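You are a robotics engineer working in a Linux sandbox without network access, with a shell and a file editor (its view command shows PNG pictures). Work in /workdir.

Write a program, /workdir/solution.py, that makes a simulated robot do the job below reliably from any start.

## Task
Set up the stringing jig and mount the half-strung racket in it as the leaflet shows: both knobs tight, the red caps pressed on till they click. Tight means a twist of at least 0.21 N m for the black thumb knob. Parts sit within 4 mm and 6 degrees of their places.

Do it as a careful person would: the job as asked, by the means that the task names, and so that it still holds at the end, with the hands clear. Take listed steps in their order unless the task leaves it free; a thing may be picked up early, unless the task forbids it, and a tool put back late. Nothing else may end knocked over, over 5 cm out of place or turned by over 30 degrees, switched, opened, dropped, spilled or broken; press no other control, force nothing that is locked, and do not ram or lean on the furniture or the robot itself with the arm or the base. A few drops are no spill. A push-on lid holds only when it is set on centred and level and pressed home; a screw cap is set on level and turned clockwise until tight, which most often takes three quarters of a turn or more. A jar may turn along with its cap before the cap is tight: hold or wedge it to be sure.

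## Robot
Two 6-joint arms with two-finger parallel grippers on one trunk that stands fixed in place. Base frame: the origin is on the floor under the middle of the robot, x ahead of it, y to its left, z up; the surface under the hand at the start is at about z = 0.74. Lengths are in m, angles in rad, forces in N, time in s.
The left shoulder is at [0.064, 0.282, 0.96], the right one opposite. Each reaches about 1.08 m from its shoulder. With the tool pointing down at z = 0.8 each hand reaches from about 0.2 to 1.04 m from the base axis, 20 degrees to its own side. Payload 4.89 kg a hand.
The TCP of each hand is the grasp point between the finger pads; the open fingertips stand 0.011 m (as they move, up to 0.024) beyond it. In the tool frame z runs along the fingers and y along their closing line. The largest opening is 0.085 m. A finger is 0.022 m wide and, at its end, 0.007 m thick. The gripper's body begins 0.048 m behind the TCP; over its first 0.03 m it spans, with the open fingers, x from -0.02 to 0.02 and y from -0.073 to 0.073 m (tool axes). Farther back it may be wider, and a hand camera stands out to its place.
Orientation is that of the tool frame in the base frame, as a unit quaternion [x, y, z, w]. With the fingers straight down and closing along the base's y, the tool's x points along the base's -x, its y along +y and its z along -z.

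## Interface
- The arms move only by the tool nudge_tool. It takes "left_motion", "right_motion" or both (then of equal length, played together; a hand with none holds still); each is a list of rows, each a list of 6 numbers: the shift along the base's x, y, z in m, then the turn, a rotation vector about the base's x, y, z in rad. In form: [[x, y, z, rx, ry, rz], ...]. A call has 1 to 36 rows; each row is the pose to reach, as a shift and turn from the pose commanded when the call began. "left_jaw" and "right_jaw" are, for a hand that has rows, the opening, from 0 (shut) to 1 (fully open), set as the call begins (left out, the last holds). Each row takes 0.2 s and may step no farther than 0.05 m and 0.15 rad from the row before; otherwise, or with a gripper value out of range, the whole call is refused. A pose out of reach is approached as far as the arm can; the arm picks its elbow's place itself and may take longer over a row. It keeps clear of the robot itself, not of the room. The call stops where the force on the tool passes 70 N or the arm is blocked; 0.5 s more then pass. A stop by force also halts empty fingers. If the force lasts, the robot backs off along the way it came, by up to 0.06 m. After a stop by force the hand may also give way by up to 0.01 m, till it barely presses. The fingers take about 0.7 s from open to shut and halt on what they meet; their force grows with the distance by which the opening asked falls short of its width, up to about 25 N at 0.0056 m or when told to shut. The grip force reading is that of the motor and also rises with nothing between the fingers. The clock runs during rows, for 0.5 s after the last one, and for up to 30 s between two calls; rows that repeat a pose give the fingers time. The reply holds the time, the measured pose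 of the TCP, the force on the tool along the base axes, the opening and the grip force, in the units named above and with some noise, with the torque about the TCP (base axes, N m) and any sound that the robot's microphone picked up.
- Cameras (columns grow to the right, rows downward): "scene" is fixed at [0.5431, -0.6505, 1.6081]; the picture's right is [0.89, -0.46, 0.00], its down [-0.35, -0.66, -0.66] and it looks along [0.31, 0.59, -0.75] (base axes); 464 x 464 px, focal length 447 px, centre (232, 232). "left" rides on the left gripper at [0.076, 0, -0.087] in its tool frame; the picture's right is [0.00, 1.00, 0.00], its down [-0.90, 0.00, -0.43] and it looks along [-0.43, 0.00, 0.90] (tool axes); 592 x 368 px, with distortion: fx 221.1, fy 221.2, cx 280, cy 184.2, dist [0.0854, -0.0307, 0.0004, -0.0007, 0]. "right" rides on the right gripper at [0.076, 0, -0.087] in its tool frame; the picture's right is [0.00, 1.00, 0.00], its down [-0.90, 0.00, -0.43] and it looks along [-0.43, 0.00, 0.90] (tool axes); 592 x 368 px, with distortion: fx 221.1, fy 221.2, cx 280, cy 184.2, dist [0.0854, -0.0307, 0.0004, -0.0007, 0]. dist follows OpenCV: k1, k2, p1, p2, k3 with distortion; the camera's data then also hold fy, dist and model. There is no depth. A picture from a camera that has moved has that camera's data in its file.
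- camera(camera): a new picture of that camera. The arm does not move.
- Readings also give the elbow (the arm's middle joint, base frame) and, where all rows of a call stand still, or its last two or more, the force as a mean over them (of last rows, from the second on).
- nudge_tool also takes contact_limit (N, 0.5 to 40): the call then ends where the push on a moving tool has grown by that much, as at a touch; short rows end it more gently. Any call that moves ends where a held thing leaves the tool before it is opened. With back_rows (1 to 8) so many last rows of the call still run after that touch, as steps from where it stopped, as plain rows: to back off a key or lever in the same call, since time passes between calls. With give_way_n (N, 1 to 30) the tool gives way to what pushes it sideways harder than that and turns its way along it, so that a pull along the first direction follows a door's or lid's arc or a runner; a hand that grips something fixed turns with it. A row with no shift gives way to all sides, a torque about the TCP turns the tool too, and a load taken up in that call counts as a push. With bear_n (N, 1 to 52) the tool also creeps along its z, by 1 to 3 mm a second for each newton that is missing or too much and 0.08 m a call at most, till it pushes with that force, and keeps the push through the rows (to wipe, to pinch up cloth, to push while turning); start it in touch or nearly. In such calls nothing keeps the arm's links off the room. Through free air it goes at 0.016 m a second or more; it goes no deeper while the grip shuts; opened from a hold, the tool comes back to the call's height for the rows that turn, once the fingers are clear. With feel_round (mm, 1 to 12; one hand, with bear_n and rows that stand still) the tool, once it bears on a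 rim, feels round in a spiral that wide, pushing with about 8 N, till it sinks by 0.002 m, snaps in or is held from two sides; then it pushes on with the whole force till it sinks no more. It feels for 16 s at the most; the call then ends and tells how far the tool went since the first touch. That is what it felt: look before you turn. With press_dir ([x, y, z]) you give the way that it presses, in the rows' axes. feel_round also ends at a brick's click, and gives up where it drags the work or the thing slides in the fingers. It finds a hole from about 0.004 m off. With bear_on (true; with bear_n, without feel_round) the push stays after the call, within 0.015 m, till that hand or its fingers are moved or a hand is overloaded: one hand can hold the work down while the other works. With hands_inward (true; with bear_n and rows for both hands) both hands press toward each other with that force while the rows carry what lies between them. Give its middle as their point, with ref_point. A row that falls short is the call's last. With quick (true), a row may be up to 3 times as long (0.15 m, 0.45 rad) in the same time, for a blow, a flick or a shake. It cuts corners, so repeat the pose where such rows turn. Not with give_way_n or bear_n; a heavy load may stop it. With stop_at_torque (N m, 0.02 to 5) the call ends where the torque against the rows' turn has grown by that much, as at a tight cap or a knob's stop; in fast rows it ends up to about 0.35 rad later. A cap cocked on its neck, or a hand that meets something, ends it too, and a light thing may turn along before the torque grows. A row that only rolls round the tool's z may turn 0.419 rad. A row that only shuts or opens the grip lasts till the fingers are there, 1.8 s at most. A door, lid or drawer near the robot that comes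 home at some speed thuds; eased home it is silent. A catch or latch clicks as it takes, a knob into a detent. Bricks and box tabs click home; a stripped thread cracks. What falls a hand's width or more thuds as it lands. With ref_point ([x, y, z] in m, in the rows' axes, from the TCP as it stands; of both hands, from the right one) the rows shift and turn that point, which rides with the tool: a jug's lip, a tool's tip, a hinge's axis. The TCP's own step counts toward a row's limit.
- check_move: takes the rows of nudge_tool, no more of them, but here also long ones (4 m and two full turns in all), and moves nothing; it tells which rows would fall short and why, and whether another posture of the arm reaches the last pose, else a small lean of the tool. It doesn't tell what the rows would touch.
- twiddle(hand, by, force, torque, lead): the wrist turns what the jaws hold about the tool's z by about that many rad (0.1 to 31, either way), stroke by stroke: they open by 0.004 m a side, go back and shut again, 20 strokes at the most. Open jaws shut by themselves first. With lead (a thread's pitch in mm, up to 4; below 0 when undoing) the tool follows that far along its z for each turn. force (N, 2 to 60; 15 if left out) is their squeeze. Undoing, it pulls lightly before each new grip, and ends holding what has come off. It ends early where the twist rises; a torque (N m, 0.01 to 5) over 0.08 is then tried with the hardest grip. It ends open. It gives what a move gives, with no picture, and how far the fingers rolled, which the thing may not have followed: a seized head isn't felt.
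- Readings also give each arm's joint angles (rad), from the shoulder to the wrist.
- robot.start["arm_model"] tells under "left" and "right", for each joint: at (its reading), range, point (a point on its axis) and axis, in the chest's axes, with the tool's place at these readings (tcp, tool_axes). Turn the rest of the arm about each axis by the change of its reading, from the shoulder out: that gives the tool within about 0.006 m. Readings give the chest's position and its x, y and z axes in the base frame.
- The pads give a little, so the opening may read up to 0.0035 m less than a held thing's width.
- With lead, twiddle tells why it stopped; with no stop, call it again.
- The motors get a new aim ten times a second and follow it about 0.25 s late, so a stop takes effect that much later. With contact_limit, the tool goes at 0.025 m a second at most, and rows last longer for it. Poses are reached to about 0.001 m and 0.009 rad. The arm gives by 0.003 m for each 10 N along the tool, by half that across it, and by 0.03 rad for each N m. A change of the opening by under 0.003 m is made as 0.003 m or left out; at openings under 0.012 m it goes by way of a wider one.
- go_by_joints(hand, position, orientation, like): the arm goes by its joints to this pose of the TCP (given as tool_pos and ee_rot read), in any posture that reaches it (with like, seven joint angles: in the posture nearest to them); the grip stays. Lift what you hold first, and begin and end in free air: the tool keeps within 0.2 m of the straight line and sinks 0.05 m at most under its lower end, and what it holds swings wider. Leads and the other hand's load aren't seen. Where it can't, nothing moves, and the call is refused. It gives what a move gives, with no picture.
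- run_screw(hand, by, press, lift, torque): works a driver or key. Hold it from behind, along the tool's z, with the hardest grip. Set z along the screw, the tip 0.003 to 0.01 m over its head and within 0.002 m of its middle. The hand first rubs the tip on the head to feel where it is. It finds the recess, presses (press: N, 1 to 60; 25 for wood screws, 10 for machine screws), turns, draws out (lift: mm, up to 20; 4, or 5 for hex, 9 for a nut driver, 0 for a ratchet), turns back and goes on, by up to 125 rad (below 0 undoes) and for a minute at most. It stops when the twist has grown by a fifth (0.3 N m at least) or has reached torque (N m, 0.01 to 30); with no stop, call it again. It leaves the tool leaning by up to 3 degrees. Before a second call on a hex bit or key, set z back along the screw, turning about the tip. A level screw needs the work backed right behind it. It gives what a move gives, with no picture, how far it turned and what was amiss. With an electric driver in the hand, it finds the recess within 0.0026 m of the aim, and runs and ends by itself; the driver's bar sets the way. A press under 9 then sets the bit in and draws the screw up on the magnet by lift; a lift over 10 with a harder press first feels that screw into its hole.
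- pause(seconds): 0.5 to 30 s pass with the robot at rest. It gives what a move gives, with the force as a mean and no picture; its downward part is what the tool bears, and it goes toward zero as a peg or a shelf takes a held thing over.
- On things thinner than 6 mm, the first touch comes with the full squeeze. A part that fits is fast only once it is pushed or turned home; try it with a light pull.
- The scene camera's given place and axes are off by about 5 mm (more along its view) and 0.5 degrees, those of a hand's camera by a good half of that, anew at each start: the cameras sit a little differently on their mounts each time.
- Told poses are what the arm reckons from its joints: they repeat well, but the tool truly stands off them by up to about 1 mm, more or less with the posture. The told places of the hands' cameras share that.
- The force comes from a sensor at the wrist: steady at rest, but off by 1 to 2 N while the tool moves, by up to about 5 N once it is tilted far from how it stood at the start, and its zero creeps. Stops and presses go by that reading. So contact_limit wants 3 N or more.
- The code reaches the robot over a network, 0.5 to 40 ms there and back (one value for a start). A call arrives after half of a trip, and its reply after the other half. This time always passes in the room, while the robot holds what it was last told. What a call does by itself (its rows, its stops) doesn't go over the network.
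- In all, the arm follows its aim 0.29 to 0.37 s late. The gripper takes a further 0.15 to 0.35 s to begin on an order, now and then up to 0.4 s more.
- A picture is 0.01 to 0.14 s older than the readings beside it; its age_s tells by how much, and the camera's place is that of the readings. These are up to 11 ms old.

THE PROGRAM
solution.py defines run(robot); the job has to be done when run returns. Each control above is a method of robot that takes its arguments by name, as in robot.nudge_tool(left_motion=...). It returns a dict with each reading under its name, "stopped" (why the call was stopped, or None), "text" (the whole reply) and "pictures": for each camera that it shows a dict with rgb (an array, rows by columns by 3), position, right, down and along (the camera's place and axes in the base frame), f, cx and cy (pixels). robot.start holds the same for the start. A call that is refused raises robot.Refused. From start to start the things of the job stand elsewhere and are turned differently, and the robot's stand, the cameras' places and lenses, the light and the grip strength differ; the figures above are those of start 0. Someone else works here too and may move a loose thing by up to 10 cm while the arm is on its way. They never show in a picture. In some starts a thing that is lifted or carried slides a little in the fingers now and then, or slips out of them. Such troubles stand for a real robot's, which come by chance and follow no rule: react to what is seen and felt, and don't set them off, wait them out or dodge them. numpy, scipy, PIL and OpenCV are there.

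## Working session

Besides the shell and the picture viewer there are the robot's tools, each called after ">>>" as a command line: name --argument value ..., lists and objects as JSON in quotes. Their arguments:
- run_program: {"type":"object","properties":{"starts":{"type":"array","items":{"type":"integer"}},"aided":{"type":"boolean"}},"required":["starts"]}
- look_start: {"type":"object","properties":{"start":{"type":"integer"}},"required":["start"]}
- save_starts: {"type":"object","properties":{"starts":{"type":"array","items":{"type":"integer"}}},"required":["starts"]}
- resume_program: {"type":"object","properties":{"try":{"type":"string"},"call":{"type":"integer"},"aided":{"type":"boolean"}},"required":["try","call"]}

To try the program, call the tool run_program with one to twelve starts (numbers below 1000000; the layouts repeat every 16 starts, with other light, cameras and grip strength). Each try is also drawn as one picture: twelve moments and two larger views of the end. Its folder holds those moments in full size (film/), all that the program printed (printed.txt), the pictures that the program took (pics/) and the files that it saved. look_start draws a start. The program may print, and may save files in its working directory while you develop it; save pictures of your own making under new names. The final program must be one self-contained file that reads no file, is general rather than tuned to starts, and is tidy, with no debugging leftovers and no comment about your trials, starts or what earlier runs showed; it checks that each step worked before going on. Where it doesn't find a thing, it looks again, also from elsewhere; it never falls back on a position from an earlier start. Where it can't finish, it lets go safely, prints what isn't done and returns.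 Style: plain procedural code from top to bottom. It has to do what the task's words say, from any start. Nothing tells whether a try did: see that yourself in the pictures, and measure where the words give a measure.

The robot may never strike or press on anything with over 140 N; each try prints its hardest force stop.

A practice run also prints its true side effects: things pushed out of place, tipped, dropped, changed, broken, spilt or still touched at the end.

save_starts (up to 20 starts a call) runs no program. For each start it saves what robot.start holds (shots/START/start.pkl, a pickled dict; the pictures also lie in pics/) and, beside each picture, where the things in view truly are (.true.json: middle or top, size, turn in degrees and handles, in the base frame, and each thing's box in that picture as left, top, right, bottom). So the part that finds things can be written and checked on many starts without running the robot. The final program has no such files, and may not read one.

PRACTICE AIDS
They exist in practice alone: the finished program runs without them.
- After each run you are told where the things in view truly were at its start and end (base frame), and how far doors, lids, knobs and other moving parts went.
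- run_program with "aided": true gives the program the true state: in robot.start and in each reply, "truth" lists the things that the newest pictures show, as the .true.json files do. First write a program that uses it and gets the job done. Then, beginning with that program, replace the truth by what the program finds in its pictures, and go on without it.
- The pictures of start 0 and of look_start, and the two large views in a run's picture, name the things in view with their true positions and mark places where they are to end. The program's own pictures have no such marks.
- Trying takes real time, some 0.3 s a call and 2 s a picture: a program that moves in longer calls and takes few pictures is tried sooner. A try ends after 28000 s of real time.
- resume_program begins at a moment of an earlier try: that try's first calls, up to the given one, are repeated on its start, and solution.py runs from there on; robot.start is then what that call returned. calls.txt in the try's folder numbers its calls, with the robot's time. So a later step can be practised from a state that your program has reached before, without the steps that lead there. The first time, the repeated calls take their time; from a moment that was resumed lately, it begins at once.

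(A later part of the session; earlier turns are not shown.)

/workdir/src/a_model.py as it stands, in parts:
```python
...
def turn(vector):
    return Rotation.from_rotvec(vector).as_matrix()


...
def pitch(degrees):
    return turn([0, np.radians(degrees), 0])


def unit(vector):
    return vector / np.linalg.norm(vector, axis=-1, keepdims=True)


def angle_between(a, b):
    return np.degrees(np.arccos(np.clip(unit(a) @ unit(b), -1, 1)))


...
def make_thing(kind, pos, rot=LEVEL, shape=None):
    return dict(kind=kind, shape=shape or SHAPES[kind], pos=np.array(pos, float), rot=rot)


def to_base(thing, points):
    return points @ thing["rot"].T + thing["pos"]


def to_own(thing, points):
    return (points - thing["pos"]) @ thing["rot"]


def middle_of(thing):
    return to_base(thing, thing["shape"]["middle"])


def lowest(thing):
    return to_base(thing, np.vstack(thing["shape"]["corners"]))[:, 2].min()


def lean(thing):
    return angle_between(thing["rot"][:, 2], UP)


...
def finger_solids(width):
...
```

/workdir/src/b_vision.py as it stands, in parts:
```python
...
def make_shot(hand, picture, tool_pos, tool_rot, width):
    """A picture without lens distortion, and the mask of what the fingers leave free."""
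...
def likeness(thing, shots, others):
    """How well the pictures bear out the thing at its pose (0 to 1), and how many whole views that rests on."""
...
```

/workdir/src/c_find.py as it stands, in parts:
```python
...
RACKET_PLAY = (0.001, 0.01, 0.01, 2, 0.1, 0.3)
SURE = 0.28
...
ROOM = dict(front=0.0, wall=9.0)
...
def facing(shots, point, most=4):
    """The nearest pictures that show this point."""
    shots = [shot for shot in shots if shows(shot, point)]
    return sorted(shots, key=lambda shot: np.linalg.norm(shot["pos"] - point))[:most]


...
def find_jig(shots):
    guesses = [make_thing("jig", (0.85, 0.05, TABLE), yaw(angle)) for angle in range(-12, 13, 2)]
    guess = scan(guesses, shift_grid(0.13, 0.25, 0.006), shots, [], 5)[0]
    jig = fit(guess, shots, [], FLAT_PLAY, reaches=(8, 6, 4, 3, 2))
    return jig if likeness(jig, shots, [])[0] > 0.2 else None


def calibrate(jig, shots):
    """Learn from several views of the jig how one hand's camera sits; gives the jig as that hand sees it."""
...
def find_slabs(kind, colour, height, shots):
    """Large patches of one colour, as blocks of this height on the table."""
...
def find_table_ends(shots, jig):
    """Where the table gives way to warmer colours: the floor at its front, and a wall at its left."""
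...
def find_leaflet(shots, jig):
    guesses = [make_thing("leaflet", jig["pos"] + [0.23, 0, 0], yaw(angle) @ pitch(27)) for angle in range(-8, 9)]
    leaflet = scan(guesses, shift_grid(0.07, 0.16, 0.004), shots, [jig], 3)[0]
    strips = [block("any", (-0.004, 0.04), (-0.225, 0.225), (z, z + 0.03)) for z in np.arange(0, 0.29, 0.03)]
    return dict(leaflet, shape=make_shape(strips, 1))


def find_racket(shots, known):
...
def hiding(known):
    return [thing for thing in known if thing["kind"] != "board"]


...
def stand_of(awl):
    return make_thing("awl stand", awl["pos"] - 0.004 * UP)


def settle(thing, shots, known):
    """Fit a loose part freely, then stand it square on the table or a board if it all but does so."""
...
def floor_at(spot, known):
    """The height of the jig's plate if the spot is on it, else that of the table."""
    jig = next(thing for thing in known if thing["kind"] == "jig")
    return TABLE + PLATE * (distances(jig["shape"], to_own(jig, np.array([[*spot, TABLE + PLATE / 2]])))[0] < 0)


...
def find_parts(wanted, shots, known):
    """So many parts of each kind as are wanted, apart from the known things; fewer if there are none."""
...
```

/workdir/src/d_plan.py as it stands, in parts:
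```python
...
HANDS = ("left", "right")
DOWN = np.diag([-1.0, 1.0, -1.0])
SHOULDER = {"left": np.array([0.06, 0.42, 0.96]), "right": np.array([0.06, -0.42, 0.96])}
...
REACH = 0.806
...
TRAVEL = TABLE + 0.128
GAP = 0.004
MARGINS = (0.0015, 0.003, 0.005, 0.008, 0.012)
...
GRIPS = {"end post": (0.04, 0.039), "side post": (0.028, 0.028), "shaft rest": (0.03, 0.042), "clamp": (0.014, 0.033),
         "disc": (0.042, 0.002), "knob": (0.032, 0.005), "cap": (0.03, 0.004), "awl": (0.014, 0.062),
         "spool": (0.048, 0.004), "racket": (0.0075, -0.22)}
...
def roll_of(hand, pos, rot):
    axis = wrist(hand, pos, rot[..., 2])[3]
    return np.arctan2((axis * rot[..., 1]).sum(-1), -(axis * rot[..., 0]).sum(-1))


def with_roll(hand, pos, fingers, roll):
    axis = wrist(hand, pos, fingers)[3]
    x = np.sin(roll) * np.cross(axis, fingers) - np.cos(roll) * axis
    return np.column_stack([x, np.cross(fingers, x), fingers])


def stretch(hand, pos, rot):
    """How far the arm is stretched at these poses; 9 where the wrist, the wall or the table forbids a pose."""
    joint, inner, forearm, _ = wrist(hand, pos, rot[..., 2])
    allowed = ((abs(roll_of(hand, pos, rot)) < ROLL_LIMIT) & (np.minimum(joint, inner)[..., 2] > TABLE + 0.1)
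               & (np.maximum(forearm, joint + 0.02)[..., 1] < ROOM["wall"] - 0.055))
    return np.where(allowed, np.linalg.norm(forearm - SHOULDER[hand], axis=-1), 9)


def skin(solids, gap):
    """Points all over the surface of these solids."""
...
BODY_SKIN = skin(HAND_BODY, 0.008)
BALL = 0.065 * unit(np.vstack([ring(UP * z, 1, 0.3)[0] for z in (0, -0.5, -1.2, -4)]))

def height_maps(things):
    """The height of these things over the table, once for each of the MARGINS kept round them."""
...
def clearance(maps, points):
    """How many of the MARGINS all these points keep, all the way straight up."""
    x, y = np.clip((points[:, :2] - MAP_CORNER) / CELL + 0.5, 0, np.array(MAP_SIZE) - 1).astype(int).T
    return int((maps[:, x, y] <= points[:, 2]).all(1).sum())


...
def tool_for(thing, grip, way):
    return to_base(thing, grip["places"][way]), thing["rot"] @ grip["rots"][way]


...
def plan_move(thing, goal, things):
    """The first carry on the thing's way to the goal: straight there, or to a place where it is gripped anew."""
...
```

```bash
cd /workdir && sed -i '/LOG.extend(candidates)/d' src/c_find.py && cat > src/e_move.py <<'EOF'


# ---------------------------------------------------------------- moving and looking

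HOME = {"left": np.array([0.42, 0.36, 1.06]), "right": np.array([0.42, -0.36, 1.06])}
WIDEST = 0.085
ROBOT = dict(controls=None, reply=None)
# What each hand holds, as a thing in the frame of its tool.
HELD = {"left": None, "right": None}
THINGS = []


def call(control, **arguments):
    ROBOT["reply"] = getattr(ROBOT["controls"], control)(**arguments)
    return ROBOT["reply"]


def tool(hand):
    reply = ROBOT["reply"]
    return np.array(reply[hand + "_tool_pos"]), Rotation.from_quat(reply[hand + "_ee_rot"]).as_matrix()


def opening(hand):
    return ROBOT["reply"][hand + "_width"]


def all_but(*left_out):
    return [thing for thing in THINGS if not any(thing is other for other in left_out)]


def of_kind(kind):
    return [thing for thing in THINGS if thing["kind"] == kind]


def carried(hand, pos, rot):
    """Where the held thing is when the tool is at this pose."""
    return dict(HELD[hand], pos=pos + rot @ HELD[hand]["pos"], rot=rot @ HELD[hand]["rot"])


def note_held(hand, thing):
    pos, rot = tool(hand)
    HELD[hand] = dict(thing, pos=(thing["pos"] - pos) @ rot, rot=rot.T @ thing["rot"])


def rotation_vector(rot):
    return Rotation.from_matrix(rot).as_rotvec()


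def follow(hand, poses, width=None, step=0.04, rest=2, **options):
    """Take the tool through these poses and let it settle. Tells whether it got there without a stop."""
    path = [tool(hand)]
    for pos, rot in poses:
        shift, swing = pos - path[-1][0], rotation_vector(rot @ path[-1][1].T)
        count = int(max(np.linalg.norm(shift) / step, np.linalg.norm(swing) / 0.125)) + 1
        path += [(pos - k / count * shift, turn(-k / count * swing) @ rot) for k in range(count)][::-1]
    if width is not None:
        options[hand + "_jaw"] = float(np.clip(width / WIDEST, 0, 1))
    path = path[1:]
    while path:
        pos, rot = tool(hand)
        swings = [rotation_vector(r @ rot.T) for _, r in path[:32]]
        count = next((k for k, swing in enumerate(swings) if np.linalg.norm(swing) > 2), len(swings))
        rows = [[*(p - pos), *swing] for (p, _), swing in zip(path[:count], swings)]
        if np.linalg.norm(rows[0][:3]) > 0.049 or np.linalg.norm(rows[0][3:]) > 0.149:
            return False
        path = path[count:]
        options[hand + "_motion"] = np.array(rows + rows[-1:] * (1 if path else rest)).tolist()
        if call("nudge_tool", **options)["stopped"]:
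            return False
    return np.linalg.norm(tool(hand)[0] - poses[-1][0]) < 0.005


def set_jaw(hand, width):
    call("nudge_tool", **{hand + "_motion": [[0.0] * 6] * 4, hand + "_jaw": float(np.clip(width / WIDEST, 0, 1))})


def raised(hand, pos, rot):
    """The pose straight above this one at which the hand and its load pass over everything."""
    bottom = min((pos + 0.03 * rot[:, 2])[2] - 0.04 * np.linalg.norm(rot[2, :2]), (BODY_SKIN @ rot.T + pos)[:, 2].min())
    if HELD[hand]:
        bottom = min(bottom, lowest(carried(hand, pos, rot)))
    return pos + UP * max(0, TRAVEL - bottom), rot


def travel(hand, pos, rot, width=None):
    """Go straight up, then across to the pose above this one. The other hand makes room first."""
    other = HANDS[hand == "left"]
    if np.linalg.norm(pos - HOME[hand]) > 0.01:
        go_home(other)
    start, start_rot = tool(hand)
    if raised(hand, start, start_rot)[0][2] > start[2] + 0.003:
        if not follow(hand, [raised(hand, start, start_rot)], step=0.02, rest=0):
            return False
        start, start_rot = tool(hand)
    end = raised(hand, pos, rot)[0]
    rolls = roll_of(hand, start, start_rot), roll_of(hand, end, rot)
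    count = int(max(np.linalg.norm(end - start) / 0.035, abs(rolls[1] - rolls[0]) / 0.1,
                    angle_between(start_rot[:, 2], rot[:, 2]) / 4)) + 1
    poses = []
    for share in np.arange(1, count + 1) / count:
        point, fingers = start + share * (end - start), unit(start_rot[:, 2] + share * (rot - start_rot)[:, 2])
        poses.append(raised(hand, point, with_roll(hand, point, fingers, np.interp(share, (0, 1), rolls))))
    return follow(hand, poses, width)


def go_home(hand):
    if np.linalg.norm(tool(hand)[0] - HOME[hand]) > 0.01:
        travel(hand, HOME[hand], DOWN)


def snap(hand):
    return make_shot(hand, ROBOT["controls"].camera(camera=hand)["pictures"][hand], *tool(hand), opening(hand))


def look(hand, point, spin, distance=0.18):
    """A picture of the point, with the camera turned by spin (degrees) about it. The tool leans as little as it must."""
    maps = height_maps(THINGS)
    rots = np.array([yaw(way) @ pitch(tip) @ yaw(spin + extra - way) @ DOWN for extra in (0, 40, -40)
                     for tip in range(0, 50, 6) for way in range(0, 360, 20)])
    places = point - distance * rots[:, :, 2]
    places[:, 2] = np.maximum(places[:, 2], TRAVEL + 0.045)
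    spans = stretch(hand, places, rots)
    for k in np.argsort(np.arange(len(rots)) // 18 + spans):
        if spans[k] < REACH - 0.004 and clearance(maps, OPEN_HAND @ rots[k].T + places[k]) == len(MARGINS):
            return [snap(hand)] if travel(hand, places[k], rots[k], WIDEST) else []
    return []


def nearer_hand(point):
    return min(HANDS, key=lambda hand: np.linalg.norm(point - SHOULDER[hand]))
EOF
cat > src/f_job.py <<'EOF'


# ---------------------------------------------------------------- surveying the table

# Points to look at, from the middle of the jig, each with the turn of the camera.
JIG_VIEWS = {"right": [(0, -0.1, -70), (-0.03, -0.03, 0), (0, -0.08, 80)],
             "left": [(-0.05, 0.11, 70), (-0.03, 0.05, 0), (-0.01, 0.11, -80)]}
NEAR_VIEWS = {"right": [(0.06, -0.27, 0), (0.05, -0.46, 0), (-0.09, -0.46, 0), (-0.21, -0.42, 0), (-0.21, -0.24, 0),
                        (-0.08, -0.25, 0)],
              "left": [(0, 0.3, 0), (-0.18, 0.12, 0), (-0.18, 0.33, 0)]}
FAR_VIEWS = [(0, 0.5, 0), (0.17, 0.5, 0), (0.17, 0.3, 0)]


def look_round(hand, centre, views):
    return [shot for x, y, spin in views for shot in look(hand, centre + [x, y, 0], spin)]


def survey():
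    """Find the jig, the room's limits and all the parts."""
    jig = find_jig([snap(hand) for hand in HANDS])
    if jig is None:
        return False
    shots = []
    for hand in JIG_VIEWS:
        views = look_round(hand, jig["pos"], JIG_VIEWS[hand])
        jig = calibrate(find_jig(views) or jig, views)
        THINGS[:] = [jig, find_leaflet(shots + views, jig)]
        shots += views + look_round(hand, jig["pos"], NEAR_VIEWS[hand])
    find_table_ends(shots, jig)
    shots += look_round("left", jig["pos"], FAR_VIEWS)
    find_table_ends(shots, jig)
    THINGS.extend(find_slabs("board", "wood", BOARD, shots) + find_slabs("cloth", "blue", 0.06, shots))
    take_stock(shots)
    return True


def missing():
    counts = {kind: count - len(of_kind(kind)) for kind, (count, _) in dict(PARTS, racket=(1, None)).items()}
    return {kind: count for kind, count in counts.items() if count > 0}


def take_stock(shots):
    """Add what is missing and can be found in these pictures."""
    wanted = missing()
    if wanted.pop("racket", 0):
        THINGS.extend(filter(None, [find_racket(shots, hiding(THINGS))]))
    THINGS.extend(find_parts(wanted, shots, THINGS))
    if not of_kind("awl stand"):
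        THINGS.extend(stand_of(awl) for awl in of_kind("awl") if lean(awl) < 10)


def hunt(point):
    """Look for what is missing: round this point first, then all over the table."""
    if point is not None:
        views = [(-0.06, -0.06, -40), (0.05, -0.06, 40), (0.05, 0.06, -40), (-0.06, 0.06, 40)]
        take_stock(look_round(nearer_hand(point), np.r_[point[:2], TABLE], views))
    if missing():
        centre = of_kind("jig")[0]["pos"]
        take_stock([shot for hand in HANDS for shot in look_round(
            hand, centre, JIG_VIEWS[hand] + NEAR_VIEWS[hand] + FAR_VIEWS * (hand == "left"))])


def refit(thing, shots):
    """The thing as these pictures show it, with its score."""
    known = hiding(all_but(thing))
    if thing["kind"] == "racket":
        thing = fit(thing, shots, known, RACKET_PLAY, thing["rot"])
        return dict(thing, score=likeness(thing, shots, known)[0])
    return settle(thing, shots, [other for other in known if other["kind"] != "awl stand" or thing["kind"] != "awl"])


def is_gone(thing, shots):
    """Whether the pictures show the thing's place well, and the thing is not there."""
    shots = facing(shots, middle_of(thing))
    score, views = likeness(thing, shots, hiding(all_but(thing))) if shots else (0, 0)
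    return views > 0.9 and score < 0.2 and refit(thing, shots)["score"] < 0.2


def forget(things):
    THINGS[:] = all_but(*things)


# ---------------------------------------------------------------- taking a part

def pick(plan):
    """Look at the part afresh, grip it and lift it. False if things are not as planned."""
    hand, thing, grip = plan["hand"], plan["thing"], plan["grip"]
    pos, rot = tool_for(thing, grip, plan["start"])
    spin = np.degrees(np.arctan2(-rot[1, 0], -rot[0, 0]))
    shots = look(hand, middle_of(thing), spin - 80 * np.sign(spin), 0.15)
    if not travel(hand, pos, rot, WIDEST):
        return False
    shots.append(snap(hand))
    seen = refit(thing, shots)
    gone = [other for other in all_but(thing) if other["kind"] in PARTS and not other.get("seat")
            and np.linalg.norm(middle_of(other) - pos) < 0.15 and is_gone(other, shots)]
    gone += [thing] * int(seen["score"] < SURE)
    if gone:
        forget(gone)
        hunt(middle_of(gone[-1]))
        return False
    unchanged = np.linalg.norm(middle_of(seen) - middle_of(thing)) < 0.004 and angle_between(seen["rot"][:, 2], thing["rot"][:, 2]) < 6
    thing.update(seen)
    if not unchanged:
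        return False

    pos, rot = tool_for(thing, grip, plan["start"])
    top = to_base(thing, np.vstack(thing["shape"]["corners"]))[:, 2].max()
    above = np.r_[pos[:2], top + 0.036]
    if not follow(hand, [raised(hand, pos, rot), (above, rot)], grip["width"] + 2 * GAP):
        return False
    last = snap(hand)
    if is_gone(thing, [last]):
        return False
    thing.update(refit(thing, shots + [last]))
    pos, rot = tool_for(thing, grip, plan["start"])
    follow(hand, [(np.r_[pos[:2], above[2]], rot)], rest=1)
    follow(hand, [(pos, rot)], step=0.004, contact_limit=5)
    if tool(hand)[0][2] > pos[2] + 0.002:
        return False
    set_jaw(hand, 0)
    if not -0.0045 < opening(hand) - grip["width"] < 0.002:
        set_jaw(hand, max(opening(hand), grip["width"]) + 2 * GAP)
        return False
    forget([thing])
    note_held(hand, thing)
    HELD[hand]["pos"][1] -= (HELD[hand]["pos"] + GRIPS[thing["kind"]][1] * HELD[hand]["rot"][:, 2])[1]
    return True


# ---------------------------------------------------------------- setting a part in its place

# How far each kind goes down from its first touch with its pin, rod or bracket.
DEPTHS = {"end post": 0.089, "side post": 0.02, "shaft rest": 0.02, "clamp": 0.006, "racket": 0.029, "disc": 0.024,
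          "knob": 0.012, "cap": 0.014, "awl": 0.046, "spool": 0.032}

STEPS = ([("end post", *rod, PLATE) for rod in RODS[::-1]] + [("side post", *pin, PLATE) for pin in SIDE_PINS]
         + [("shaft rest", *REST_PIN, PLATE)] + [("clamp", *bracket, PLATE) for bracket in BRACKETS]
         + [("racket", 0, 0, 0.076)] + [("disc", *rod, 0.081) for rod in RODS] + [("knob", *rod, 0.093) for rod in RODS]
         + [("cap", *pin, 0.081) for pin in SIDE_PINS] + [("awl", *AWL_HOLDER, 0.02), ("spool", *SPOOL_PIN, PLATE)])


def seat_of(step):
    jig = of_kind("jig")[0]
    rot = jig["rot"] @ (yaw(90) @ pitch(90) if step[0] == "racket" else LEVEL)
    return dict(make_thing(step[0], to_base(jig, np.array(step[1:])), rot), seat=step, screwed=step[0] == "knob")


def tool_at(hand, goal, rot):
    """The pose of the tool, turned nearly like rot, that puts the held thing on the goal."""
    held = HELD[hand]
    rot = Rotation.align_vectors(goal["rot"][:, 2], rot @ held["rot"][:, 2])[0].as_matrix() @ rot
    if goal["kind"] in ("clamp", "racket"):
        x, y, _ = rot @ held["rot"][:, 0] @ goal["rot"]
        rot = turn(-np.arctan(y / x) * goal["rot"][:, 2]) @ rot
    return goal["pos"] - rot @ held["pos"], rot


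def check_load(hand, shot):
    """See how the part lies in the fingers now."""
    pos, rot = tool(hand)
    thing = carried(hand, pos, rot)
    pivot = to_base(thing, UP * GRIPS[thing["kind"]][1])
    thing = fit(thing, [shot], [], (0.0007, 0.0003, 0.0007, 0.5, 2, 0.5 + 10 * (lean(thing) < 999) * 0), rot, pivot=pivot)
    note_held(hand, thing)
    return thing


def check_jig(shots, load, focus):
    jig = of_kind("jig")[0]
    seated = [thing for thing in THINGS if thing.get("seat")]
    jig.update(fit(jig, shots, hiding(all_but(jig)) + load, (0.002, 0.002, 0, 0, 0, 0.3), focus=focus))
    for thing in seated:
        thing.update(seat_of(thing["seat"]))


def holds(hand):
    return HELD[hand] is not None and opening(hand) > 0.6 * GRIPS[HELD[hand]["kind"]][0]


def let_go(hand):
    set_jaw(hand, opening(hand) + 2 * GAP + 0.002)
    HELD[hand] = None


def place(plan):
    hand, goal = plan["hand"], plan["goal"]
    kind = goal["kind"]
    pos, rot = tool_at(hand, goal, tool_for(goal, plan["grip"], plan["end"])[1])
    travel(hand, pos, rot)
    depth = DEPTHS[kind] if goal.get("seat") else 0
    for gap in (0.004, 0.003):
        if not holds(hand):
            HELD[hand] = None
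            hunt(tool(hand)[0])
            return False
        shot = snap(hand)
        load = check_load(hand, shot)
        if goal.get("seat"):
            check_jig([shot], [load], goal["pos"] + UP * depth)
            goal = seat_of(goal["seat"])
        pos, rot = tool_at(hand, goal, rot)
        follow(hand, [(np.r_[pos[:2], tool(hand)[0][2]], rot), (pos + UP * (depth + gap), rot)], step=0.02)
    follow(hand, [(pos + UP * (depth - 0.006), rot)], step=0.0015, contact_limit=4)
    if goal.get("seat"):
        if tool(hand)[0][2] > pos[2] + depth - 0.004:
            call("nudge_tool", **{hand + "_motion": [[0.0] * 6] * 3}, bear_n=9, feel_round=3, press_dir=[0, 0, -1])
        else:
            here = tool(hand)[0]
            follow(hand, [(np.r_[here[:2], pos[2] - 0.002], rot)], step=0.003, contact_limit=6)
    print("left to go", tool(hand)[0] - pos)
    let_go(hand)
    THINGS.append(dict(goal))
    follow(hand, [raised(hand, *tool(hand))], step=0.02)
    shot = snap(hand)
    seen = refit(THINGS[-1], [shot])
    print("seen", seen["score"], seen["pos"] - goal["pos"], lean(seen))
    return True


def do_step(step):
    for _ in range(8):
        loose = [thing for thing in of_kind(step[0]) if not thing.get("seat")]
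        if not loose:
            hunt(None)
            continue
        plan = min((plan_move(thing, seat_of(step), THINGS) for thing in loose), key=cost_of)
        if np.isinf(plan["cost"]):
            return False
        if pick(plan) and place(plan) and plan["goal"].get("seat"):
            return True
    return False


def run(robot):
    ROBOT.update(controls=robot, reply=robot.start)
    survey()
    for step in STEPS:
        do_step(step)
EOF
cat > src/z_dev.py <<'EOF'


# ================= development harness
import pickle, time, base64, zlib
np.set_printoptions(precision=4, suppress=True, linewidth=170)
DEV = dict(calls=0, pics=0, truth=None, t0=time.time())
_call, _snap, _pick, _place, _hunt, _do_step, _check_load, _check_jig, _survey = call, snap, pick, place, hunt, do_step, check_load, check_jig, survey
NAMES={'cap':'red','spool':'purple','awl':'yellow','side post':'blue side','shaft rest':'green','clamp':'brass','disc':'white','knob':'black','end post':'silver','racket':'half','jig':'stringing'}
def vs(t):
    c=[x for x in DEV['truth'] or [] if x['name'].startswith(NAMES.get(t['kind'],'?'))]
    if not c: return ''
    x=min(c,key=lambda x:np.linalg.norm(x['centre']-middle_of(t)))
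    d=(middle_of(t)-x['centre'])*1000
    return 'err %s tilt %.1f/%s'%(d.round(1),lean(t),x['tilt']) if np.linalg.norm(d)<45 else 'no truth near'
def call(control, **a):
    DEV['calls'] += 1
    r = _call(control, **a)
    h = a.get('hand') or ('left' if 'left_motion' in a else 'right')
    opts = {k: (round(v, 3) if isinstance(v, float) else v) for k, v in a.items() if not k.endswith('motion')}
    print('  #%d t%.0f %s %s n%d %s -> %s w%.4f F%s T%s %s' % (DEV['calls'], r['time'], control[:5], h[0], len(a.get(h + '_motion', [])), opts or '', np.array(r[h + '_tool_pos']), r[h + '_width'],
          np.array(r[h + '_force']).round(1), np.array(r[h + '_torque']).round(2), r['stopped'] or ''))
    extra = [l for l in r['text'].splitlines() if not l.startswith(('left_', 'right_', 'time', 'chest', 'truth'))]
    if extra: print('     |', ' / '.join(extra)[:600])
    return r
def snap(hand):
    DEV['calls'] += 1
    r = ROBOT['controls'].camera(camera=hand)
    DEV['truth'] = r.get('truth')
    args = (hand, r['pictures'][hand], *tool(hand), opening(hand))
    with open('s%04d.pkl' % DEV['calls'], 'wb') as f:
        pickle.dump(dict(args=args, truth=DEV['truth'], state=state()), f)
    print('  #%d snap %s' % (DEV['calls'], hand))
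    return dict(make_shot(*args), name=DEV['calls'])
def slim(t):
    return t and {k: v for k, v in t.items() if k != 'shape' or v is not SHAPES.get(t['kind'])}
def state():
    return dict(things=[slim(t) for t in THINGS], held={h: slim(t) for h, t in HELD.items()}, mount=MOUNT, cast=CAST, room=ROOM, calls=DEV['calls'])
def restore(s):
    fat = lambda t: t and dict(t, shape=t.get('shape') or SHAPES[t['kind']])
    THINGS[:] = [fat(t) for t in s['things']]
    HELD.update({h: fat(t) for h, t in s['held'].items()})
    MOUNT.update(s['mount']); CAST.update(s['cast']); ROOM.update(s['room']); DEV['calls'] = s['calls']
def pick(plan):
    t = plan['thing']
    print('PICK %s at %s lean %.0f by %s tilt %d cost %.1f to %s' % (t['kind'], middle_of(t), lean(t), plan['hand'], plan['grip']['tilt'], plan['cost'], plan['goal'].get('seat') or plan['goal']['pos']))
    ok = _pick(plan)
    print(' picked' if ok else ' !! NOT PICKED', 'score %.2f' % t.get('score', -1), vs(t))
    return ok
def place(plan):
    ok = _place(plan)
    print(' placed' if ok else ' !! NOT PLACED')
    return ok
def hunt(point):
    print('!! HUNT', missing(), point)
    _hunt(point)
    print('   after hunt', missing())
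def check_load(hand, shot):
    before = carried(hand, *tool(hand))
    t = _check_load(hand, shot)
    print('   load moved %s mm %s deg like %.2f' % (((t['pos'] - before['pos']) @ tool(hand)[1] * 1000).round(1), np.degrees(rotation_vector(t['rot'] @ before['rot'].T) @ tool(hand)[1]).round(1), likeness(t, [shot], [])[0]), vs(t))
    return t
def check_jig(shots, load, focus):
    jig = of_kind('jig')[0]; own = to_own(jig, focus)
    r = _check_jig(shots, load, focus)
    print('   jig moved %s mm at %s' % (((to_base(jig, own) - focus) * 1000).round(1)[:2], jig['pos']))
    return r
def survey():
    if RESUME:
        restore(pickle.loads(zlib.decompress(base64.b64decode(RESUME))))
        return True
    ok = _survey()
    print('SURVEY', ROOM, 'missing', missing(), ' '.join('%s%.0f' % (t['kind'][:4], 100 * t.get('score', 0)) for t in THINGS), '%.0fs' % (time.time() - DEV['t0']))
    return ok
def do_step(step):
    k = STEPS.index(step)
    if any(t.get('seat') == step for t in THINGS) or k >= UNTIL:
        return True
    with open('cp%02d.pkl' % k, 'wb') as f:
        pickle.dump(state(), f)
    print('STEP %d %s after call %d, %.0fs' % (k, step, DEV['calls'], time.time() - DEV['t0']))
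    ok = _do_step(step)
    with open('cp%02d.pkl' % (k + 1), 'wb') as f:
        pickle.dump(state(), f)
    if not ok: print('!! STEP FAILED', step)
    return ok
EOF
cat > build.py <<'EOF'
import sys,pickle,zlib,base64
# usage: build.py final | build.py dev [until] [checkpoint.pkl]
s=''.join(open('src/%s.py'%n).read() for n in('a_model','b_vision','c_find','d_plan','e_move','f_job'))
if sys.argv[1]=='dev':
    until=int(sys.argv[2]) if len(sys.argv)>2 else 99
    res=None
    if len(sys.argv)>3:
        d=pickle.load(open(sys.argv[3],'rb'));d=d.get('state',d);print('resume at call',d['calls'])
        res=base64.b64encode(zlib.compress(pickle.dumps(d))).decode()
    s+=open('src/z_dev.py').read()+'\nUNTIL=%d\nRESUME=%r\n'%(until,res)
open('solution.py','w').write(s);compile(s,'solution.py','exec');print(len(s.splitlines()),'lines')
EOF
python - <<'EOF'
import re
s=open('/workdir/src/d_plan.py').read()
s=s.replace("BALL = 0.065","OPEN_HAND = np.vstack([BODY_SKIN, skin(finger_solids(0.085), 0.008)])\nBALL = 0.065")
open('/workdir/src/d_plan.py','w').write(s)
s=open('/workdir/src/c_find.py').read()
s=s.replace('''    jig = next(thing for thing in known if thing["kind"] == "jig")''','''    jig = next(thing for thing in known if thing["kind"] == "jig")''')
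open('/workdir/src/c_find.py','w').write(s)
EOF
python build.py dev 3 && python - <<'EOF'
import pickle,numpy as np
exec(open('/workdir/solution.py').read())
for n in range(16):
    d=pickle.load(open('/workdir/shots/%d/start.pkl'%n,'rb'))
    ROBOT['reply']=d
    S=[make_shot(h,d['pictures'][h],*tool(h),opening(h)) for h in HANDS]
    j=find_jig(S)
    print(n,j and (j['pos'],likeness(j,S,[])[0].round(2)),tool('left')[0],tool('right')[0])
EOF
```

```text
1403 lines
0 (array([0.8621, 0.0337, 0.74  ]), np.float64(0.56)) [0.5988 0.3024 1.1107] [ 0.6265 -0.2653  1.1096]
1 (array([0.8571, 0.035 , 0.74  ]), np.float64(0.54)) [0.5449 0.3487 1.0614] [ 0.5831 -0.1436  1.0929]
2 (array([0.8534, 0.0315, 0.74  ]), np.float64(0.47)) [0.5779 0.3119 1.0817] [ 0.6321 -0.1979  1.0892]
3 (array([0.8623, 0.0331, 0.74  ]), np.float64(0.67)) [0.2831 0.5458 1.0851] [ 0.5451 -0.133   1.0701]
4 (array([0.8574, 0.0886, 0.74  ]), np.float64(0.56)) [0.6679 0.329  1.0292] [ 0.5345 -0.1693  1.0522]
5 (array([0.8617, 0.0891, 0.74  ]), np.float64(0.5)) [0.5777 0.393  1.101 ] [ 0.5315 -0.177   1.0789]
6 (array([0.8618, 0.038 , 0.74  ]), np.float64(0.64)) [0.5283 0.2952 1.1092] [ 0.6197 -0.1734  1.0257]
7 (array([0.8588, 0.0361, 0.74  ]), np.float64(0.58)) [0.6145 0.3611 1.0625] [ 0.5928 -0.2495  1.0395]
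8 (array([0.8536, 0.0326, 0.74  ]), np.float64(0.58)) [0.5479 0.3093 1.0424] [ 0.5295 -0.1841  1.0913]
9 (array([0.8608, 0.0392, 0.74  ]), np.float64(0.52)) [0.5658 0.2831 1.0844] [ 0.571  -0.1781  1.1183]
10 (array([0.8539, 0.0413, 0.74  ]), np.float64(0.52)) [0.6243 0.2957 1.0414] [ 0.5443 -0.1321  1.0367]
11 (array([0.8566, 0.0342, 0.74  ]), np.float64(0.49)) [0.6008 0.3493 1.101 ] [ 0.6702 -0.2362  1.0446]
12 (array([0.8569, 0.0863, 0.74  ]), np.float64(0.62)) [0.6782 0.3839 1.0511] [ 0.5475 -0.1189  1.1007]
13 (array([0.8596, 0.1371, 0.74  ]), np.float64(0.55)) [0.4835 0.2835 1.123 ] [ 0.5484 -0.1171  1.0218]
14 (array([ 0.8575, -0.0145,  0.74  ]), np.float64(0.51)) [0.5417 0.2822 1.0987] [ 0.6167 -0.2505  1.0387]
15 (array([0.8579, 0.0349, 0.74  ]), np.float64(0.63)) [0.599  0.331  1.0221] [ 0.5172 -0.2159  1.0771]
```

```bash
cd /workdir && python - <<'EOF'
s=open('/workdir/src/z_dev.py').read()
s=s.replace("""        return True
    ok = _survey()""","""        call('pause', seconds=0.5)
        return True
    ok = _survey()""")
open('/workdir/src/z_dev.py','w').write(s)
EOF
python build.py dev 3
```

```text
1404 lines
```

>>> run_program --starts '[21]' --aided true

```text
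start 21: the program ran to its end; ended at 230 s after 102 calls; force stops 0; side effects: none; picture: runs/008_start21/film.png
truly, at the start (base frame, m): stringing jig base middle [0.858, 0.039, 0.793], turned -90.0 degrees; silver end post middle [0.76, -0.173, 0.78], turned -86.0 degrees; white clamp disc middle [1.073, 0.548, 0.746], turned 123.0 degrees; silver end post middle [0.842, -0.325, 0.772], turned 147.0 degrees; white clamp disc middle [0.954, 0.488, 0.754], turned 87.0 degrees; blue side post middle [0.684, -0.153, 0.787], turned 45.0 degrees; blue side post middle [0.703, -0.224, 0.787], turned -86.0 degrees; blue side post middle [0.707, -0.28, 0.787], turned -86.0 degrees; blue side post middle [0.679, -0.331, 0.787], turned 102.0 degrees; brass string clamp middle [0.623, -0.201, 0.777], turned 170.0 degrees; brass string clamp middle [0.649, -0.265, 0.777], turned -86.0 degrees; green shaft rest middle [0.77, -0.323, 0.776], turned -86.0 degrees; purple string spool middle [0.873, 0.355, 0.761], turned -90.0 degrees; yellow setting awl middle [0.955, 0.355, 0.801], turned -90.0 degrees; half-strung racket middle [0.685, 0.24, 0.751], turned -7.0 degrees; black thumb knob middle [0.955, 0.427, 0.76], turned 180.0 degrees
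truly, at the end (base frame, m): stringing jig base middle [0.858, 0.039, 0.793], turned -90.0 degrees; silver end post middle [0.858, 0.197, 0.788], turned -62.0 degrees; white clamp disc middle [1.073, 0.548, 0.746], turned 123.0 degrees; silver end post middle [0.858, -0.025, 0.788], turned 166.0 degrees; white clamp disc middle [0.954, 0.488, 0.754], turned 87.0 degrees; blue side post middle [0.95, 0.161, 0.795], turned 85.0 degrees; blue side post middle [0.703, -0.224, 0.787], turned -86.0 degrees; blue side post middle [0.707, -0.28, 0.787], turned -86.0 degrees; blue side post middle [0.679, -0.331, 0.787], turned 102.0 degrees; brass string clamp middle [0.623, -0.201, 0.777], turned 170.0 degrees; brass string clamp middle [0.649, -0.265, 0.777], turned -86.0 degrees; green shaft rest middle [0.77, -0.323, 0.776], turned -86.0 degrees; purple string spool middle [0.873, 0.355, 0.761], turned -90.0 degrees; yellow setting awl middle [0.955, 0.355, 0.801], turned -90.0 degrees; half-strung racket middle [0.685, 0.24, 0.751], turned -7.0 degrees; black thumb knob middle [0.955, 0.427, 0.76], turned 180.0 degrees
.6822 -0.1514  0.9213] w0.0277 F[ 0.4  0.1 -0.2] T[ 0.02  0.07 -0.04] 
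     | left joints allow a turn about the tool's z of: [2.618, -3.316]
  #93 t216 nudge l n14  -> [0.9467 0.1609 0.9207] w0.0277 F[ 0.5 -0.4  0.4] T[0.08 0.13 0.01] 
     | left joints allow a turn about the tool's z of: [2.967, -2.967]
  #94 snap left
   load moved [0.3 0.  0.4] mm [ 0.2 -0.4 -0.1] deg like 0.49 err [-1.2 -0.  -0.5] tilt 0.5/0
   jig moved [-0.5 -0.4] mm at [0.8563 0.085  0.74  ]
  #95 t218 nudge l n8  -> [0.9476 0.1604 0.834 ] w0.0277 F[-0.2  0.3  0.3] T[-0.04  0.03 -0.01] 
     | left joints allow a turn about the tool's z of: [2.967, -2.967]
  #96 snap left
   load moved [ 0.4 -0.1  0.3] mm [ 0.   0.3 -0. ] deg like 0.57 err [-0.5  0.4 -0.6] tilt 0.2/0
   jig moved [-1.   0.6] mm at [0.8553 0.0855 0.74  ]
  #97 t220 nudge l n4  -> [0.9458 0.161  0.8332] w0.0277 F[0.  0.2 0.7] T[ 0.    0.07 -0.01] 
     | left joints allow a turn about the tool's z of: [2.967, -2.967]
  #98 t222 nudge l n9 {'contact_limit': 4} -> [0.9458 0.1608 0.8292] w0.0277 F[0.2 0.5 2.2] T[-0.04  0.04 -0.02] stopped in row 6 (left hand): the force on the tool changed by as much as was asked; the commanded pose now lies on the row's line, as far along as the tool got
     | left joints allow a turn about the tool's z of: [2.967, -2.967] / stopped in row 6 (left hand): the force on the tool changed by as much as was asked; the commanded pose now lies on the row's line, as far along as the tool got
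  #99 t226 nudge l n3 {'bear_n': 9, 'feel_round': 3, 'press_dir': [0, 0, -1]} -> [0.9484 0.1609 0.8092] w0.0277 F[0.1 0.1 1.9] T[-0.01  0.1  -0.02] stopped in row 3 (left hand): it sank and bears again, or is held from two sides; the commanded pose is now the measured one
     | left joints allow a turn about the tool's z of: [2.967, -2.967] / the left tool went since the first touch: [0.0018, 0.0005, -0.02] / stopped in row 3 (left hand): it sank and bears again, or is held from two sides; the commanded pose is now the measured one
left to go [ 0.0022  0.     -0.0008]
  #100 t228 nudge l n4 {'left_jaw': 0.444} -> [0.9484 0.1609 0.8092] w0.0376 F[0.1 0.1 1.3] T[ 0.02  0.07 -0.01] 
     | left joints allow a turn about the tool's z of: [2.967, -2.967]
  #101 t230 nudge l n7  -> [0.9485 0.1611 0.9071] w0.0376 F[0.  0.4 1.3] T[-0.02  0.06 -0.05] 
     | left joints allow a turn about the tool's z of: [2.967, -2.967]
  #102 snap left
seen 0.380300401766325 [ 0.0016  0.0001 -0.0031] 1.9009194596532146
 placed
```

```bash
cd /workdir && grep -v 'joints allow' runs/008_start21/printed.txt | cut -c1-210; tail -5 runs/008_start21/calls.txt | cut -c1-200; ls runs/008_start21 | head -50 | tr '\n' ' '
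```

```text
  #1 snap left
  #2 snap right
  #3 t5 nudge l n6  -> [0.4202 0.3604 1.06  ] w0.0851 F[ 0.3 -0.1  0.5] T[ 0.03  0.06 -0.02] 
  #4 t9 nudge r n16 {'right_jaw': 1.0} -> [ 0.8379 -0.0206  0.9191] w0.0851 F[-0.1  0.6 -0.4] T[-0.1  -0.02 -0.03] 
  #5 snap right
  #6 t13 nudge r n14 {'right_jaw': 1.0} -> [0.813  0.043  0.9185] w0.0851 F[ 0.3  0.1 -0.2] T[-0.02  0.03  0.  ] 
  #7 snap right
  #8 t17 nudge r n17 {'right_jaw': 1.0} -> [ 0.8388 -0.0004  0.9195] w0.0851 F[-0.1 -0.3 -0.5] T[0.01 0.   0.01] 
  #9 snap right
  #10 t25 nudge r n14 {'right_jaw': 1.0} -> [ 0.8994 -0.1907  0.9188] w0.0851 F[ 0.  -0.1 -0.6] T[ 0.03 -0.01  0.01] 
  #11 snap right
  #12 t28 nudge r n8 {'right_jaw': 1.0} -> [ 0.9068 -0.3747  0.9196] w0.0851 F[-0.2 -0.5 -0.6] T[ 0.05 -0.02  0.01] 
  #13 snap right
  #14 t30 nudge r n6 {'right_jaw': 1.0} -> [ 0.7668 -0.374   0.9207] w0.0851 F[ 0.2 -0.3 -0.4] T[0.03 0.02 0.01] 
  #15 snap right
  #16 t32 nudge r n6 {'right_jaw': 1.0} -> [ 0.6475 -0.3348  0.9199] w0.0851 F[ 0.1  0.  -0.2] T[0. 0. 0.] 
  #17 snap right
  #18 t34 nudge r n8 {'right_jaw': 1.0} -> [ 0.6472 -0.1542  0.9201] w0.0851 F[ 0.1 -0.3  0. ] T[ 0.02 -0.01  0.02] 
  #19 snap right
  #20 t37 nudge r n6 {'right_jaw': 1.0} -> [ 0.7769 -0.1649  0.92  ] w0.0851 F[ 0.2 -0.4 -0.2] T[0.05 0.01 0.01] 
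  #21 snap right
  #22 t40 nudge r n15  -> [ 0.42   -0.3598  1.0598] w0.0851 F[ 0.2  0.2 -0.1] T[-0.01  0.04  0.  ] 
  #23 t45 nudge l n18 {'left_jaw': 1.0} -> [0.8069 0.1955 0.9195] w0.0851 F[ 0.1  0.3 -0.2] T[-0.03  0.03 -0.02] 
  #24 snap left
  #25 t48 nudge l n14 {'left_jaw': 1.0} -> [0.8271 0.1355 0.9202] w0.0851 F[ 0.   0.2 -0.1] T[-0.02  0.01 -0.01] 
  #26 snap left
  #27 t53 nudge l n17 {'left_jaw': 1.0} -> [0.8469 0.1955 0.9202] w0.0851 F[ 0.2 -0.6  0. ] T[ 0.1   0.03 -0.01] 
  #28 snap left
  #29 t63 nudge l n14 {'left_jaw': 1.0} -> [0.8571 0.3852 0.9201] w0.0851 F[ 0.6 -0.8 -0.1] T[ 0.11  0.08 -0.01] 
  #30 snap left
  #31 t66 nudge l n10 {'left_jaw': 1.0} -> [0.677  0.2041 0.9196] w0.0851 F[ 0.2 -0.2 -0.3] T[0.04 0.04 0.  ] 
  #32 snap left
  #33 t69 nudge l n9 {'left_jaw': 1.0} -> [0.6768 0.4152 0.9201] w0.0851 F[ 0.2 -1.  -0.1] T[0.14 0.02 0.  ] 
  #34 snap left
  #35 t72 nudge l n10 {'left_jaw': 1.0} -> [0.8416 0.4956 0.9139] w0.0851 F[-1.2 -1.4 -0.2] T[ 0.18 -0.13 -0.05] 
  #36 snap left
  #37 t74 nudge l n6 {'left_jaw': 1.0} -> [0.9735 0.4941 0.9159] w0.0851 F[-1.2 -0.6  0. ] T[ 0.06 -0.1  -0.06] 
  #38 snap left
  #39 t77 nudge l n10 {'left_jaw': 1.0} -> [0.9903 0.3846 0.9167] w0.0851 F[ 0.1 -0.1  1.2] T[ 0.01  0.06 -0.02] 
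  #40 snap left
solution.py:501: RuntimeWarning: invalid value encountered in divide
  score += total(edges[k], rays[normal == k], length[normal == k] / length.sum())
SURVEY {'front': np.float64(0.5800000000000001), 'wall': np.float64(0.6760000000000013)} missing {} jig0 leaf0 boar0 boar0 clot0 rack0 cap86 shaf82 cap80 end 75 cap71 spoo69 end 68 side68 disc66 clam61 knob59 c
STEP 0 ('end post', 0.0, 0.111, 0.016) after call 40, 186s
PICK end post at [ 0.7596 -0.1729  0.7808] lean 0 by left tilt 15 cost 0.3 to ('end post', 0.0, 0.111, 0.016)
  #41 t112 nudge l n20 {'left_jaw': 1.0} -> [ 0.7477 -0.1626  0.9292] w0.0851 F[0.5 0.1 0.7] T[ 0.    0.09 -0.02] 
  #42 snap left
  #43 t116 nudge l n16 {'left_jaw': 1.0} -> [ 0.7586 -0.1721  0.9074] w0.0851 F[0.3 0.6 1.7] T[-0.03  0.1  -0.03] 
  #44 snap left
  #45 t118 nudge l n5 {'left_jaw': 0.565} -> [ 0.7582 -0.173   0.8497] w0.0483 F[-0.1  0.8  1.7] T[-0.04  0.04 -0.03] 
  #46 snap left
  #47 t120 nudge l n2  -> [ 0.7575 -0.1714  0.85  ] w0.0483 F[0.  0.3 1.3] T[ 0.    0.04 -0.03] 
  #48 t122 nudge l n12 {'contact_limit': 5} -> [ 0.7589 -0.1723  0.8104] w0.0483 F[0.2 0.3 1.3] T[ 0.01  0.07 -0.02] 
  #49 t124 nudge l n4 {'left_jaw': 0.0} -> [ 0.7589 -0.1725  0.8109] w0.0388 F[-0.3  0.4  1.5] T[-0.01  0.05 -0.03] 
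 picked score 0.58 err [-0.9  0.3  0.8] tilt 0.0/0
  #50 t126 nudge l n6  -> [ 0.7586 -0.1721  0.9309] w0.0388 F[ 0.5  0.  -0.7] T[ 0.02  0.09 -0.05] 
  #51 t130 nudge l n13  -> [0.8566 0.1959 0.9302] w0.0388 F[-0.3 -0.1 -0.1] T[ 0.04 -0.02 -0.01] 
  #52 snap left
   load moved [0.2 0.  0.3] mm [ 0.1 -0.2 -0. ] deg like 0.53 err [-1.3 -0.1 -0.2] tilt 0.2/0
   jig moved [-0.1  0.6] mm at [0.8568 0.0854 0.74  ]
  #53 t131 nudge l n4  -> [0.8573 0.1964 0.9118] w0.0388 F[0.2 0.3 0.8] T[-0.01  0.11 -0.01] 
  #54 snap left
   load moved [-0.1  0.1  0. ] mm [ 0.1 -0.1 -0. ] deg like 0.58 err [-0.6  0.6  0.4] tilt 0.3/0
   jig moved [0.3 0.2] mm at [0.8571 0.0856 0.74  ]
  #55 t133 nudge l n4  -> [0.8574 0.1963 0.9113] w0.0388 F[-0.1 -0.2  0.7] T[0.04 0.06 0.01] 
  #56 t136 nudge l n9 {'contact_limit': 4} -> [0.8567 0.1967 0.9019] w0.0388 F[0.4 0.4 0.5] T[-0.03  0.09 -0.02] 
  #57 t137 nudge l n31 {'contact_limit': 6} -> [0.8564 0.196  0.8963] w0.0388 F[0.7 0.1 2. ] T[ 0.    0.09 -0.01] stopped in row 5 (left hand): the force on the tool changed by as much as was asked; the command
left to go [-0.0008 -0.0003  0.0774]
  #58 t139 nudge l n4 {'left_jaw': 0.574} -> [0.8565 0.196  0.8963] w0.0486 F[0.2 0.2 1. ] T[-0.01  0.07  0.  ] 
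  #59 t140 nudge l n3  -> [0.8567 0.1962 0.9071] w0.0486 F[-0.4  0.3  0.3] T[-0.02 -0.04 -0.03] 
  #60 snap left
seen 0.5354724913321693 [-0.0004  0.0001  0.0003] 0.0
 placed
STEP 1 ('end post', 0.0, -0.111, 0.016) after call 60, 286s
PICK end post at [ 0.8409 -0.3244  0.7728] lean 0 by right tilt 8 cost 0.1 to ('end post', 0.0, -0.111, 0.016)
  #61 t145 nudge l n17  -> [0.4201 0.3593 1.0598] w0.0486 F[ 0.4 -0.4 -0.1] T[ 0.08  0.07 -0.02] 
  #62 t149 nudge r n15 {'right_jaw': 1.0} -> [ 0.8411 -0.3241  0.9224] w0.0851 F[ 0.1 -0.8 -0.3] T[0.08 0.01 0.  ] 
  #63 snap right
  #64 t152 nudge r n16 {'right_jaw': 1.0} -> [ 0.84   -0.3244  0.9037] w0.0851 F[ 0.2 -0.4  0.4] T[0.05 0.05 0.01] 
  #65 snap right
  #66 t154 nudge r n5 {'right_jaw': 0.565} -> [ 0.8409 -0.3248  0.8413] w0.0483 F[ 0.  -0.8  0.1] T[ 0.11 -0.02  0.05] 
  #67 snap right
  #68 t156 nudge r n2  -> [ 0.84   -0.3242  0.8417] w0.0483 F[ 0.1 -1.  -0.6] T[ 0.13 -0.01  0.03] 
  #69 t159 nudge r n12 {'contact_limit': 5} -> [ 0.8397 -0.3249  0.8029] w0.0479 F[ 0.3 -0.9 -0.2] T[0.12 0.03 0.02] 
  #70 t161 nudge r n4 {'right_jaw': 0.0} -> [ 0.8396 -0.3249  0.8031] w0.0395 F[-0.2 -0.9  0. ] T[0.11 0.02 0.03] 
 picked score 0.72 err [-1.3  0.4  0.8] tilt 0.0/0
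  #71 t163 nudge r n7  -> [ 0.8396 -0.3252  0.9299] w0.0395 F[ 0.3 -1.1 -1.5] T[0.14 0.04 0.01] 
  #72 t166 nudge r n11  -> [ 0.8563 -0.0253  0.9316] w0.0395 F[-0.3 -0.8 -2. ] T[ 0.11 -0.07  0.01] 
  #73 snap right
   load moved [-0.   0.2  0.6] mm [-0.1  0.4  0. ] deg like 0.73 err [-0.5  0.3 -0.3] tilt 0.5/0
   jig moved [-0.   0.1] mm at [0.8568 0.0857 0.74  ]
  #74 t168 nudge r n4  -> [ 0.8555 -0.0264  0.9124] w0.0395 F[ 0.  -0.8 -1.1] T[0.09 0.01 0.03] 
  #75 snap right
   load moved [-0.1 -0.1  0.2] mm [ 0.   0.1 -0. ] deg like 0.76 err [ 0.3  0.4 -0.7] tilt 0.1/1
   jig moved [ 0.  -0.2] mm at [0.8567 0.0855 0.74  ]
  #76 t169 nudge r n4  -> [ 0.8555 -0.0264  0.9111] w0.0395 F[-0.4 -0.2 -0.8] T[ 0.01 -0.07  0.01] 
  #77 t172 nudge r n8 {'contact_limit': 4} -> [ 0.8553 -0.0259  0.9032] w0.0395 F[ 0.6 -1.2 -0.8] T[0.15 0.02 0.06] 
  #78 t178 nudge r n31 {'contact_limit': 6} -> [ 0.8559 -0.0259  0.8277] w0.0395 F[ 0.3 -0.7 -1.4] T[0.1  0.01 0.  ] stopped in row 28 (right hand): the force on the tool changed by as much as was asked; the co
left to go [0.0007 0.0003 0.0081]
  #79 t180 nudge r n4 {'right_jaw': 0.582} -> [ 0.8549 -0.0255  0.8277] w0.0502 F[-0.1 -0.6 -0.1] T[ 0.07 -0.02  0.  ] 
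  #80 t181 nudge r n6  -> [ 0.8546 -0.0258  0.9032] w0.0502 F[ 0.1 -0.6 -0.3] T[0.08 0.   0.  ] 
  #81 snap right
seen 0.4937027423358055 [-0.0003 -0.0005  0.0003] 0.0
 placed
STEP 2 ('side post', 0.0921, 0.075, 0.016) after call 81, 364s
PICK side post at [ 0.6824 -0.1529  0.7876] lean 0 by left tilt 15 cost 0.4 to ('side post', 0.0921, 0.075, 0.016)
  #82 t192 nudge r n19  -> [ 0.4201 -0.3602  1.06  ] w0.0502 F[ 0.4 -0.6  0.1] T[0.07 0.07 0.02] 
  #83 t197 nudge l n19 {'left_jaw': 1.0} -> [ 0.6822 -0.1531  0.9377] w0.0847 F[ 0.4  0.1 -0.3] T[-0.01  0.06 -0.02] 
  #84 snap left
  #85 t201 nudge l n17 {'left_jaw': 1.0} -> [ 0.6817 -0.1513  0.9079] w0.0847 F[0.5 0.3 1.4] T[ 0.02  0.1  -0.04] 
  #86 snap left
  #87 t203 nudge l n5 {'left_jaw': 0.424} -> [ 0.6819 -0.1523  0.8627] w0.0361 F[0.3 0.3 0.7] T[ 0.01  0.07 -0.04] 
  #88 snap left
  #89 t205 nudge l n2  -> [ 0.6818 -0.1523  0.8629] w0.0361 F[0.1 0.3 0.9] T[ 0.    0.04 -0.02] 
  #90 t209 nudge l n18 {'contact_limit': 5} -> [ 0.6821 -0.1516  0.8011] w0.0361 F[0.4 0.5 1.5] T[ 0.    0.1  -0.03] 
  #91 t211 nudge l n4 {'left_jaw': 0.0} -> [ 0.6821 -0.1516  0.8013] w0.0277 F[0.7 0.4 1.8] T[-0.01  0.09 -0.04] 
 picked score 0.50 err [-1.2  0.   0.6] tilt 0.0/0
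  #92 t212 nudge l n6  -> [ 0.6822 -0.1514  0.9213] w0.0277 F[ 0.4  0.1 -0.2] T[ 0.02  0.07 -0.04] 
  #93 t216 nudge l n14  -> [0.9467 0.1609 0.9207] w0.0277 F[ 0.5 -0.4  0.4] T[0.08 0.13 0.01] 
  #94 snap left
   load moved [0.3 0.  0.4] mm [ 0.2 -0.4 -0.1] deg like 0.49 err [-1.2 -0.  -0.5] tilt 0.5/0
   jig moved [-0.5 -0.4] mm at [0.8563 0.085  0.74  ]
  #95 t218 nudge l n8  -> [0.9476 0.1604 0.834 ] w0.0277 F[-0.2  0.3  0.3] T[-0.04  0.03 -0.01] 
  #96 snap left
   load moved [ 0.4 -0.1  0.3] mm [ 0.   0.3 -0. ] deg like 0.57 err [-0.5  0.4 -0.6] tilt 0.2/0
   jig moved [-1.   0.6] mm at [0.8553 0.0855 0.74  ]
  #97 t220 nudge l n4  -> [0.9458 0.161  0.8332] w0.0277 F[0.  0.2 0.7] T[ 0.    0.07 -0.01] 
  #98 t222 nudge l n9 {'contact_limit': 4} -> [0.9458 0.1608 0.8292] w0.0277 F[0.2 0.5 2.2] T[-0.04  0.04 -0.02] stopped in row 6 (left hand): the force on the tool changed by as much as was asked; the commande
  #99 t226 nudge l n3 {'bear_n': 9, 'feel_round': 3, 'press_dir': [0, 0, -1]} -> [0.9484 0.1609 0.8092] w0.0277 F[0.1 0.1 1.9] T[-0.01  0.1  -0.02] stopped in row 3 (left hand): it sank and bears again, or is h
left to go [ 0.0022  0.     -0.0008]
  #100 t228 nudge l n4 {'left_jaw': 0.444} -> [0.9484 0.1609 0.8092] w0.0376 F[0.1 0.1 1.3] T[ 0.02  0.07 -0.01] 
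  #101 t230 nudge l n7  -> [0.9485 0.1611 0.9071] w0.0376 F[0.  0.4 1.3] T[-0.02  0.06 -0.05] 
  #102 snap left
seen 0.380300401766325 [ 0.0016  0.0001 -0.0031] 1.9009194596532146
 placed
98 221.9 s nudge_tool
99 226.3 s nudge_tool
100 228.2 s nudge_tool
101 230.2 s nudge_tool
102 230.2 s camera
calls.txt cp00.pkl cp01.pkl cp02.pkl cp03.pkl film film.png pics printed.txt s0001.pkl s0002.pkl s0005.pkl s0007.pkl s0009.pkl s0011.pkl s0013.pkl s0015.pkl s0017.pkl s0019.pkl s0021.pkl s0024.pkl s0026.pkl s0028.pkl s0030.pkl s0032.pkl s0034.pkl s0036.pkl s0038.pkl s0040.pkl s0042.pkl s0044.pkl s0046.pkl s0052.pkl s0054.pkl s0060.pkl s0063.pkl s0065.pkl s0067.pkl s0073.pkl s0075.pkl s0081.pkl s0084.pkl s0086.pkl s0088.pkl s0094.pkl s0096.pkl s0102.pkl solution.py 
```

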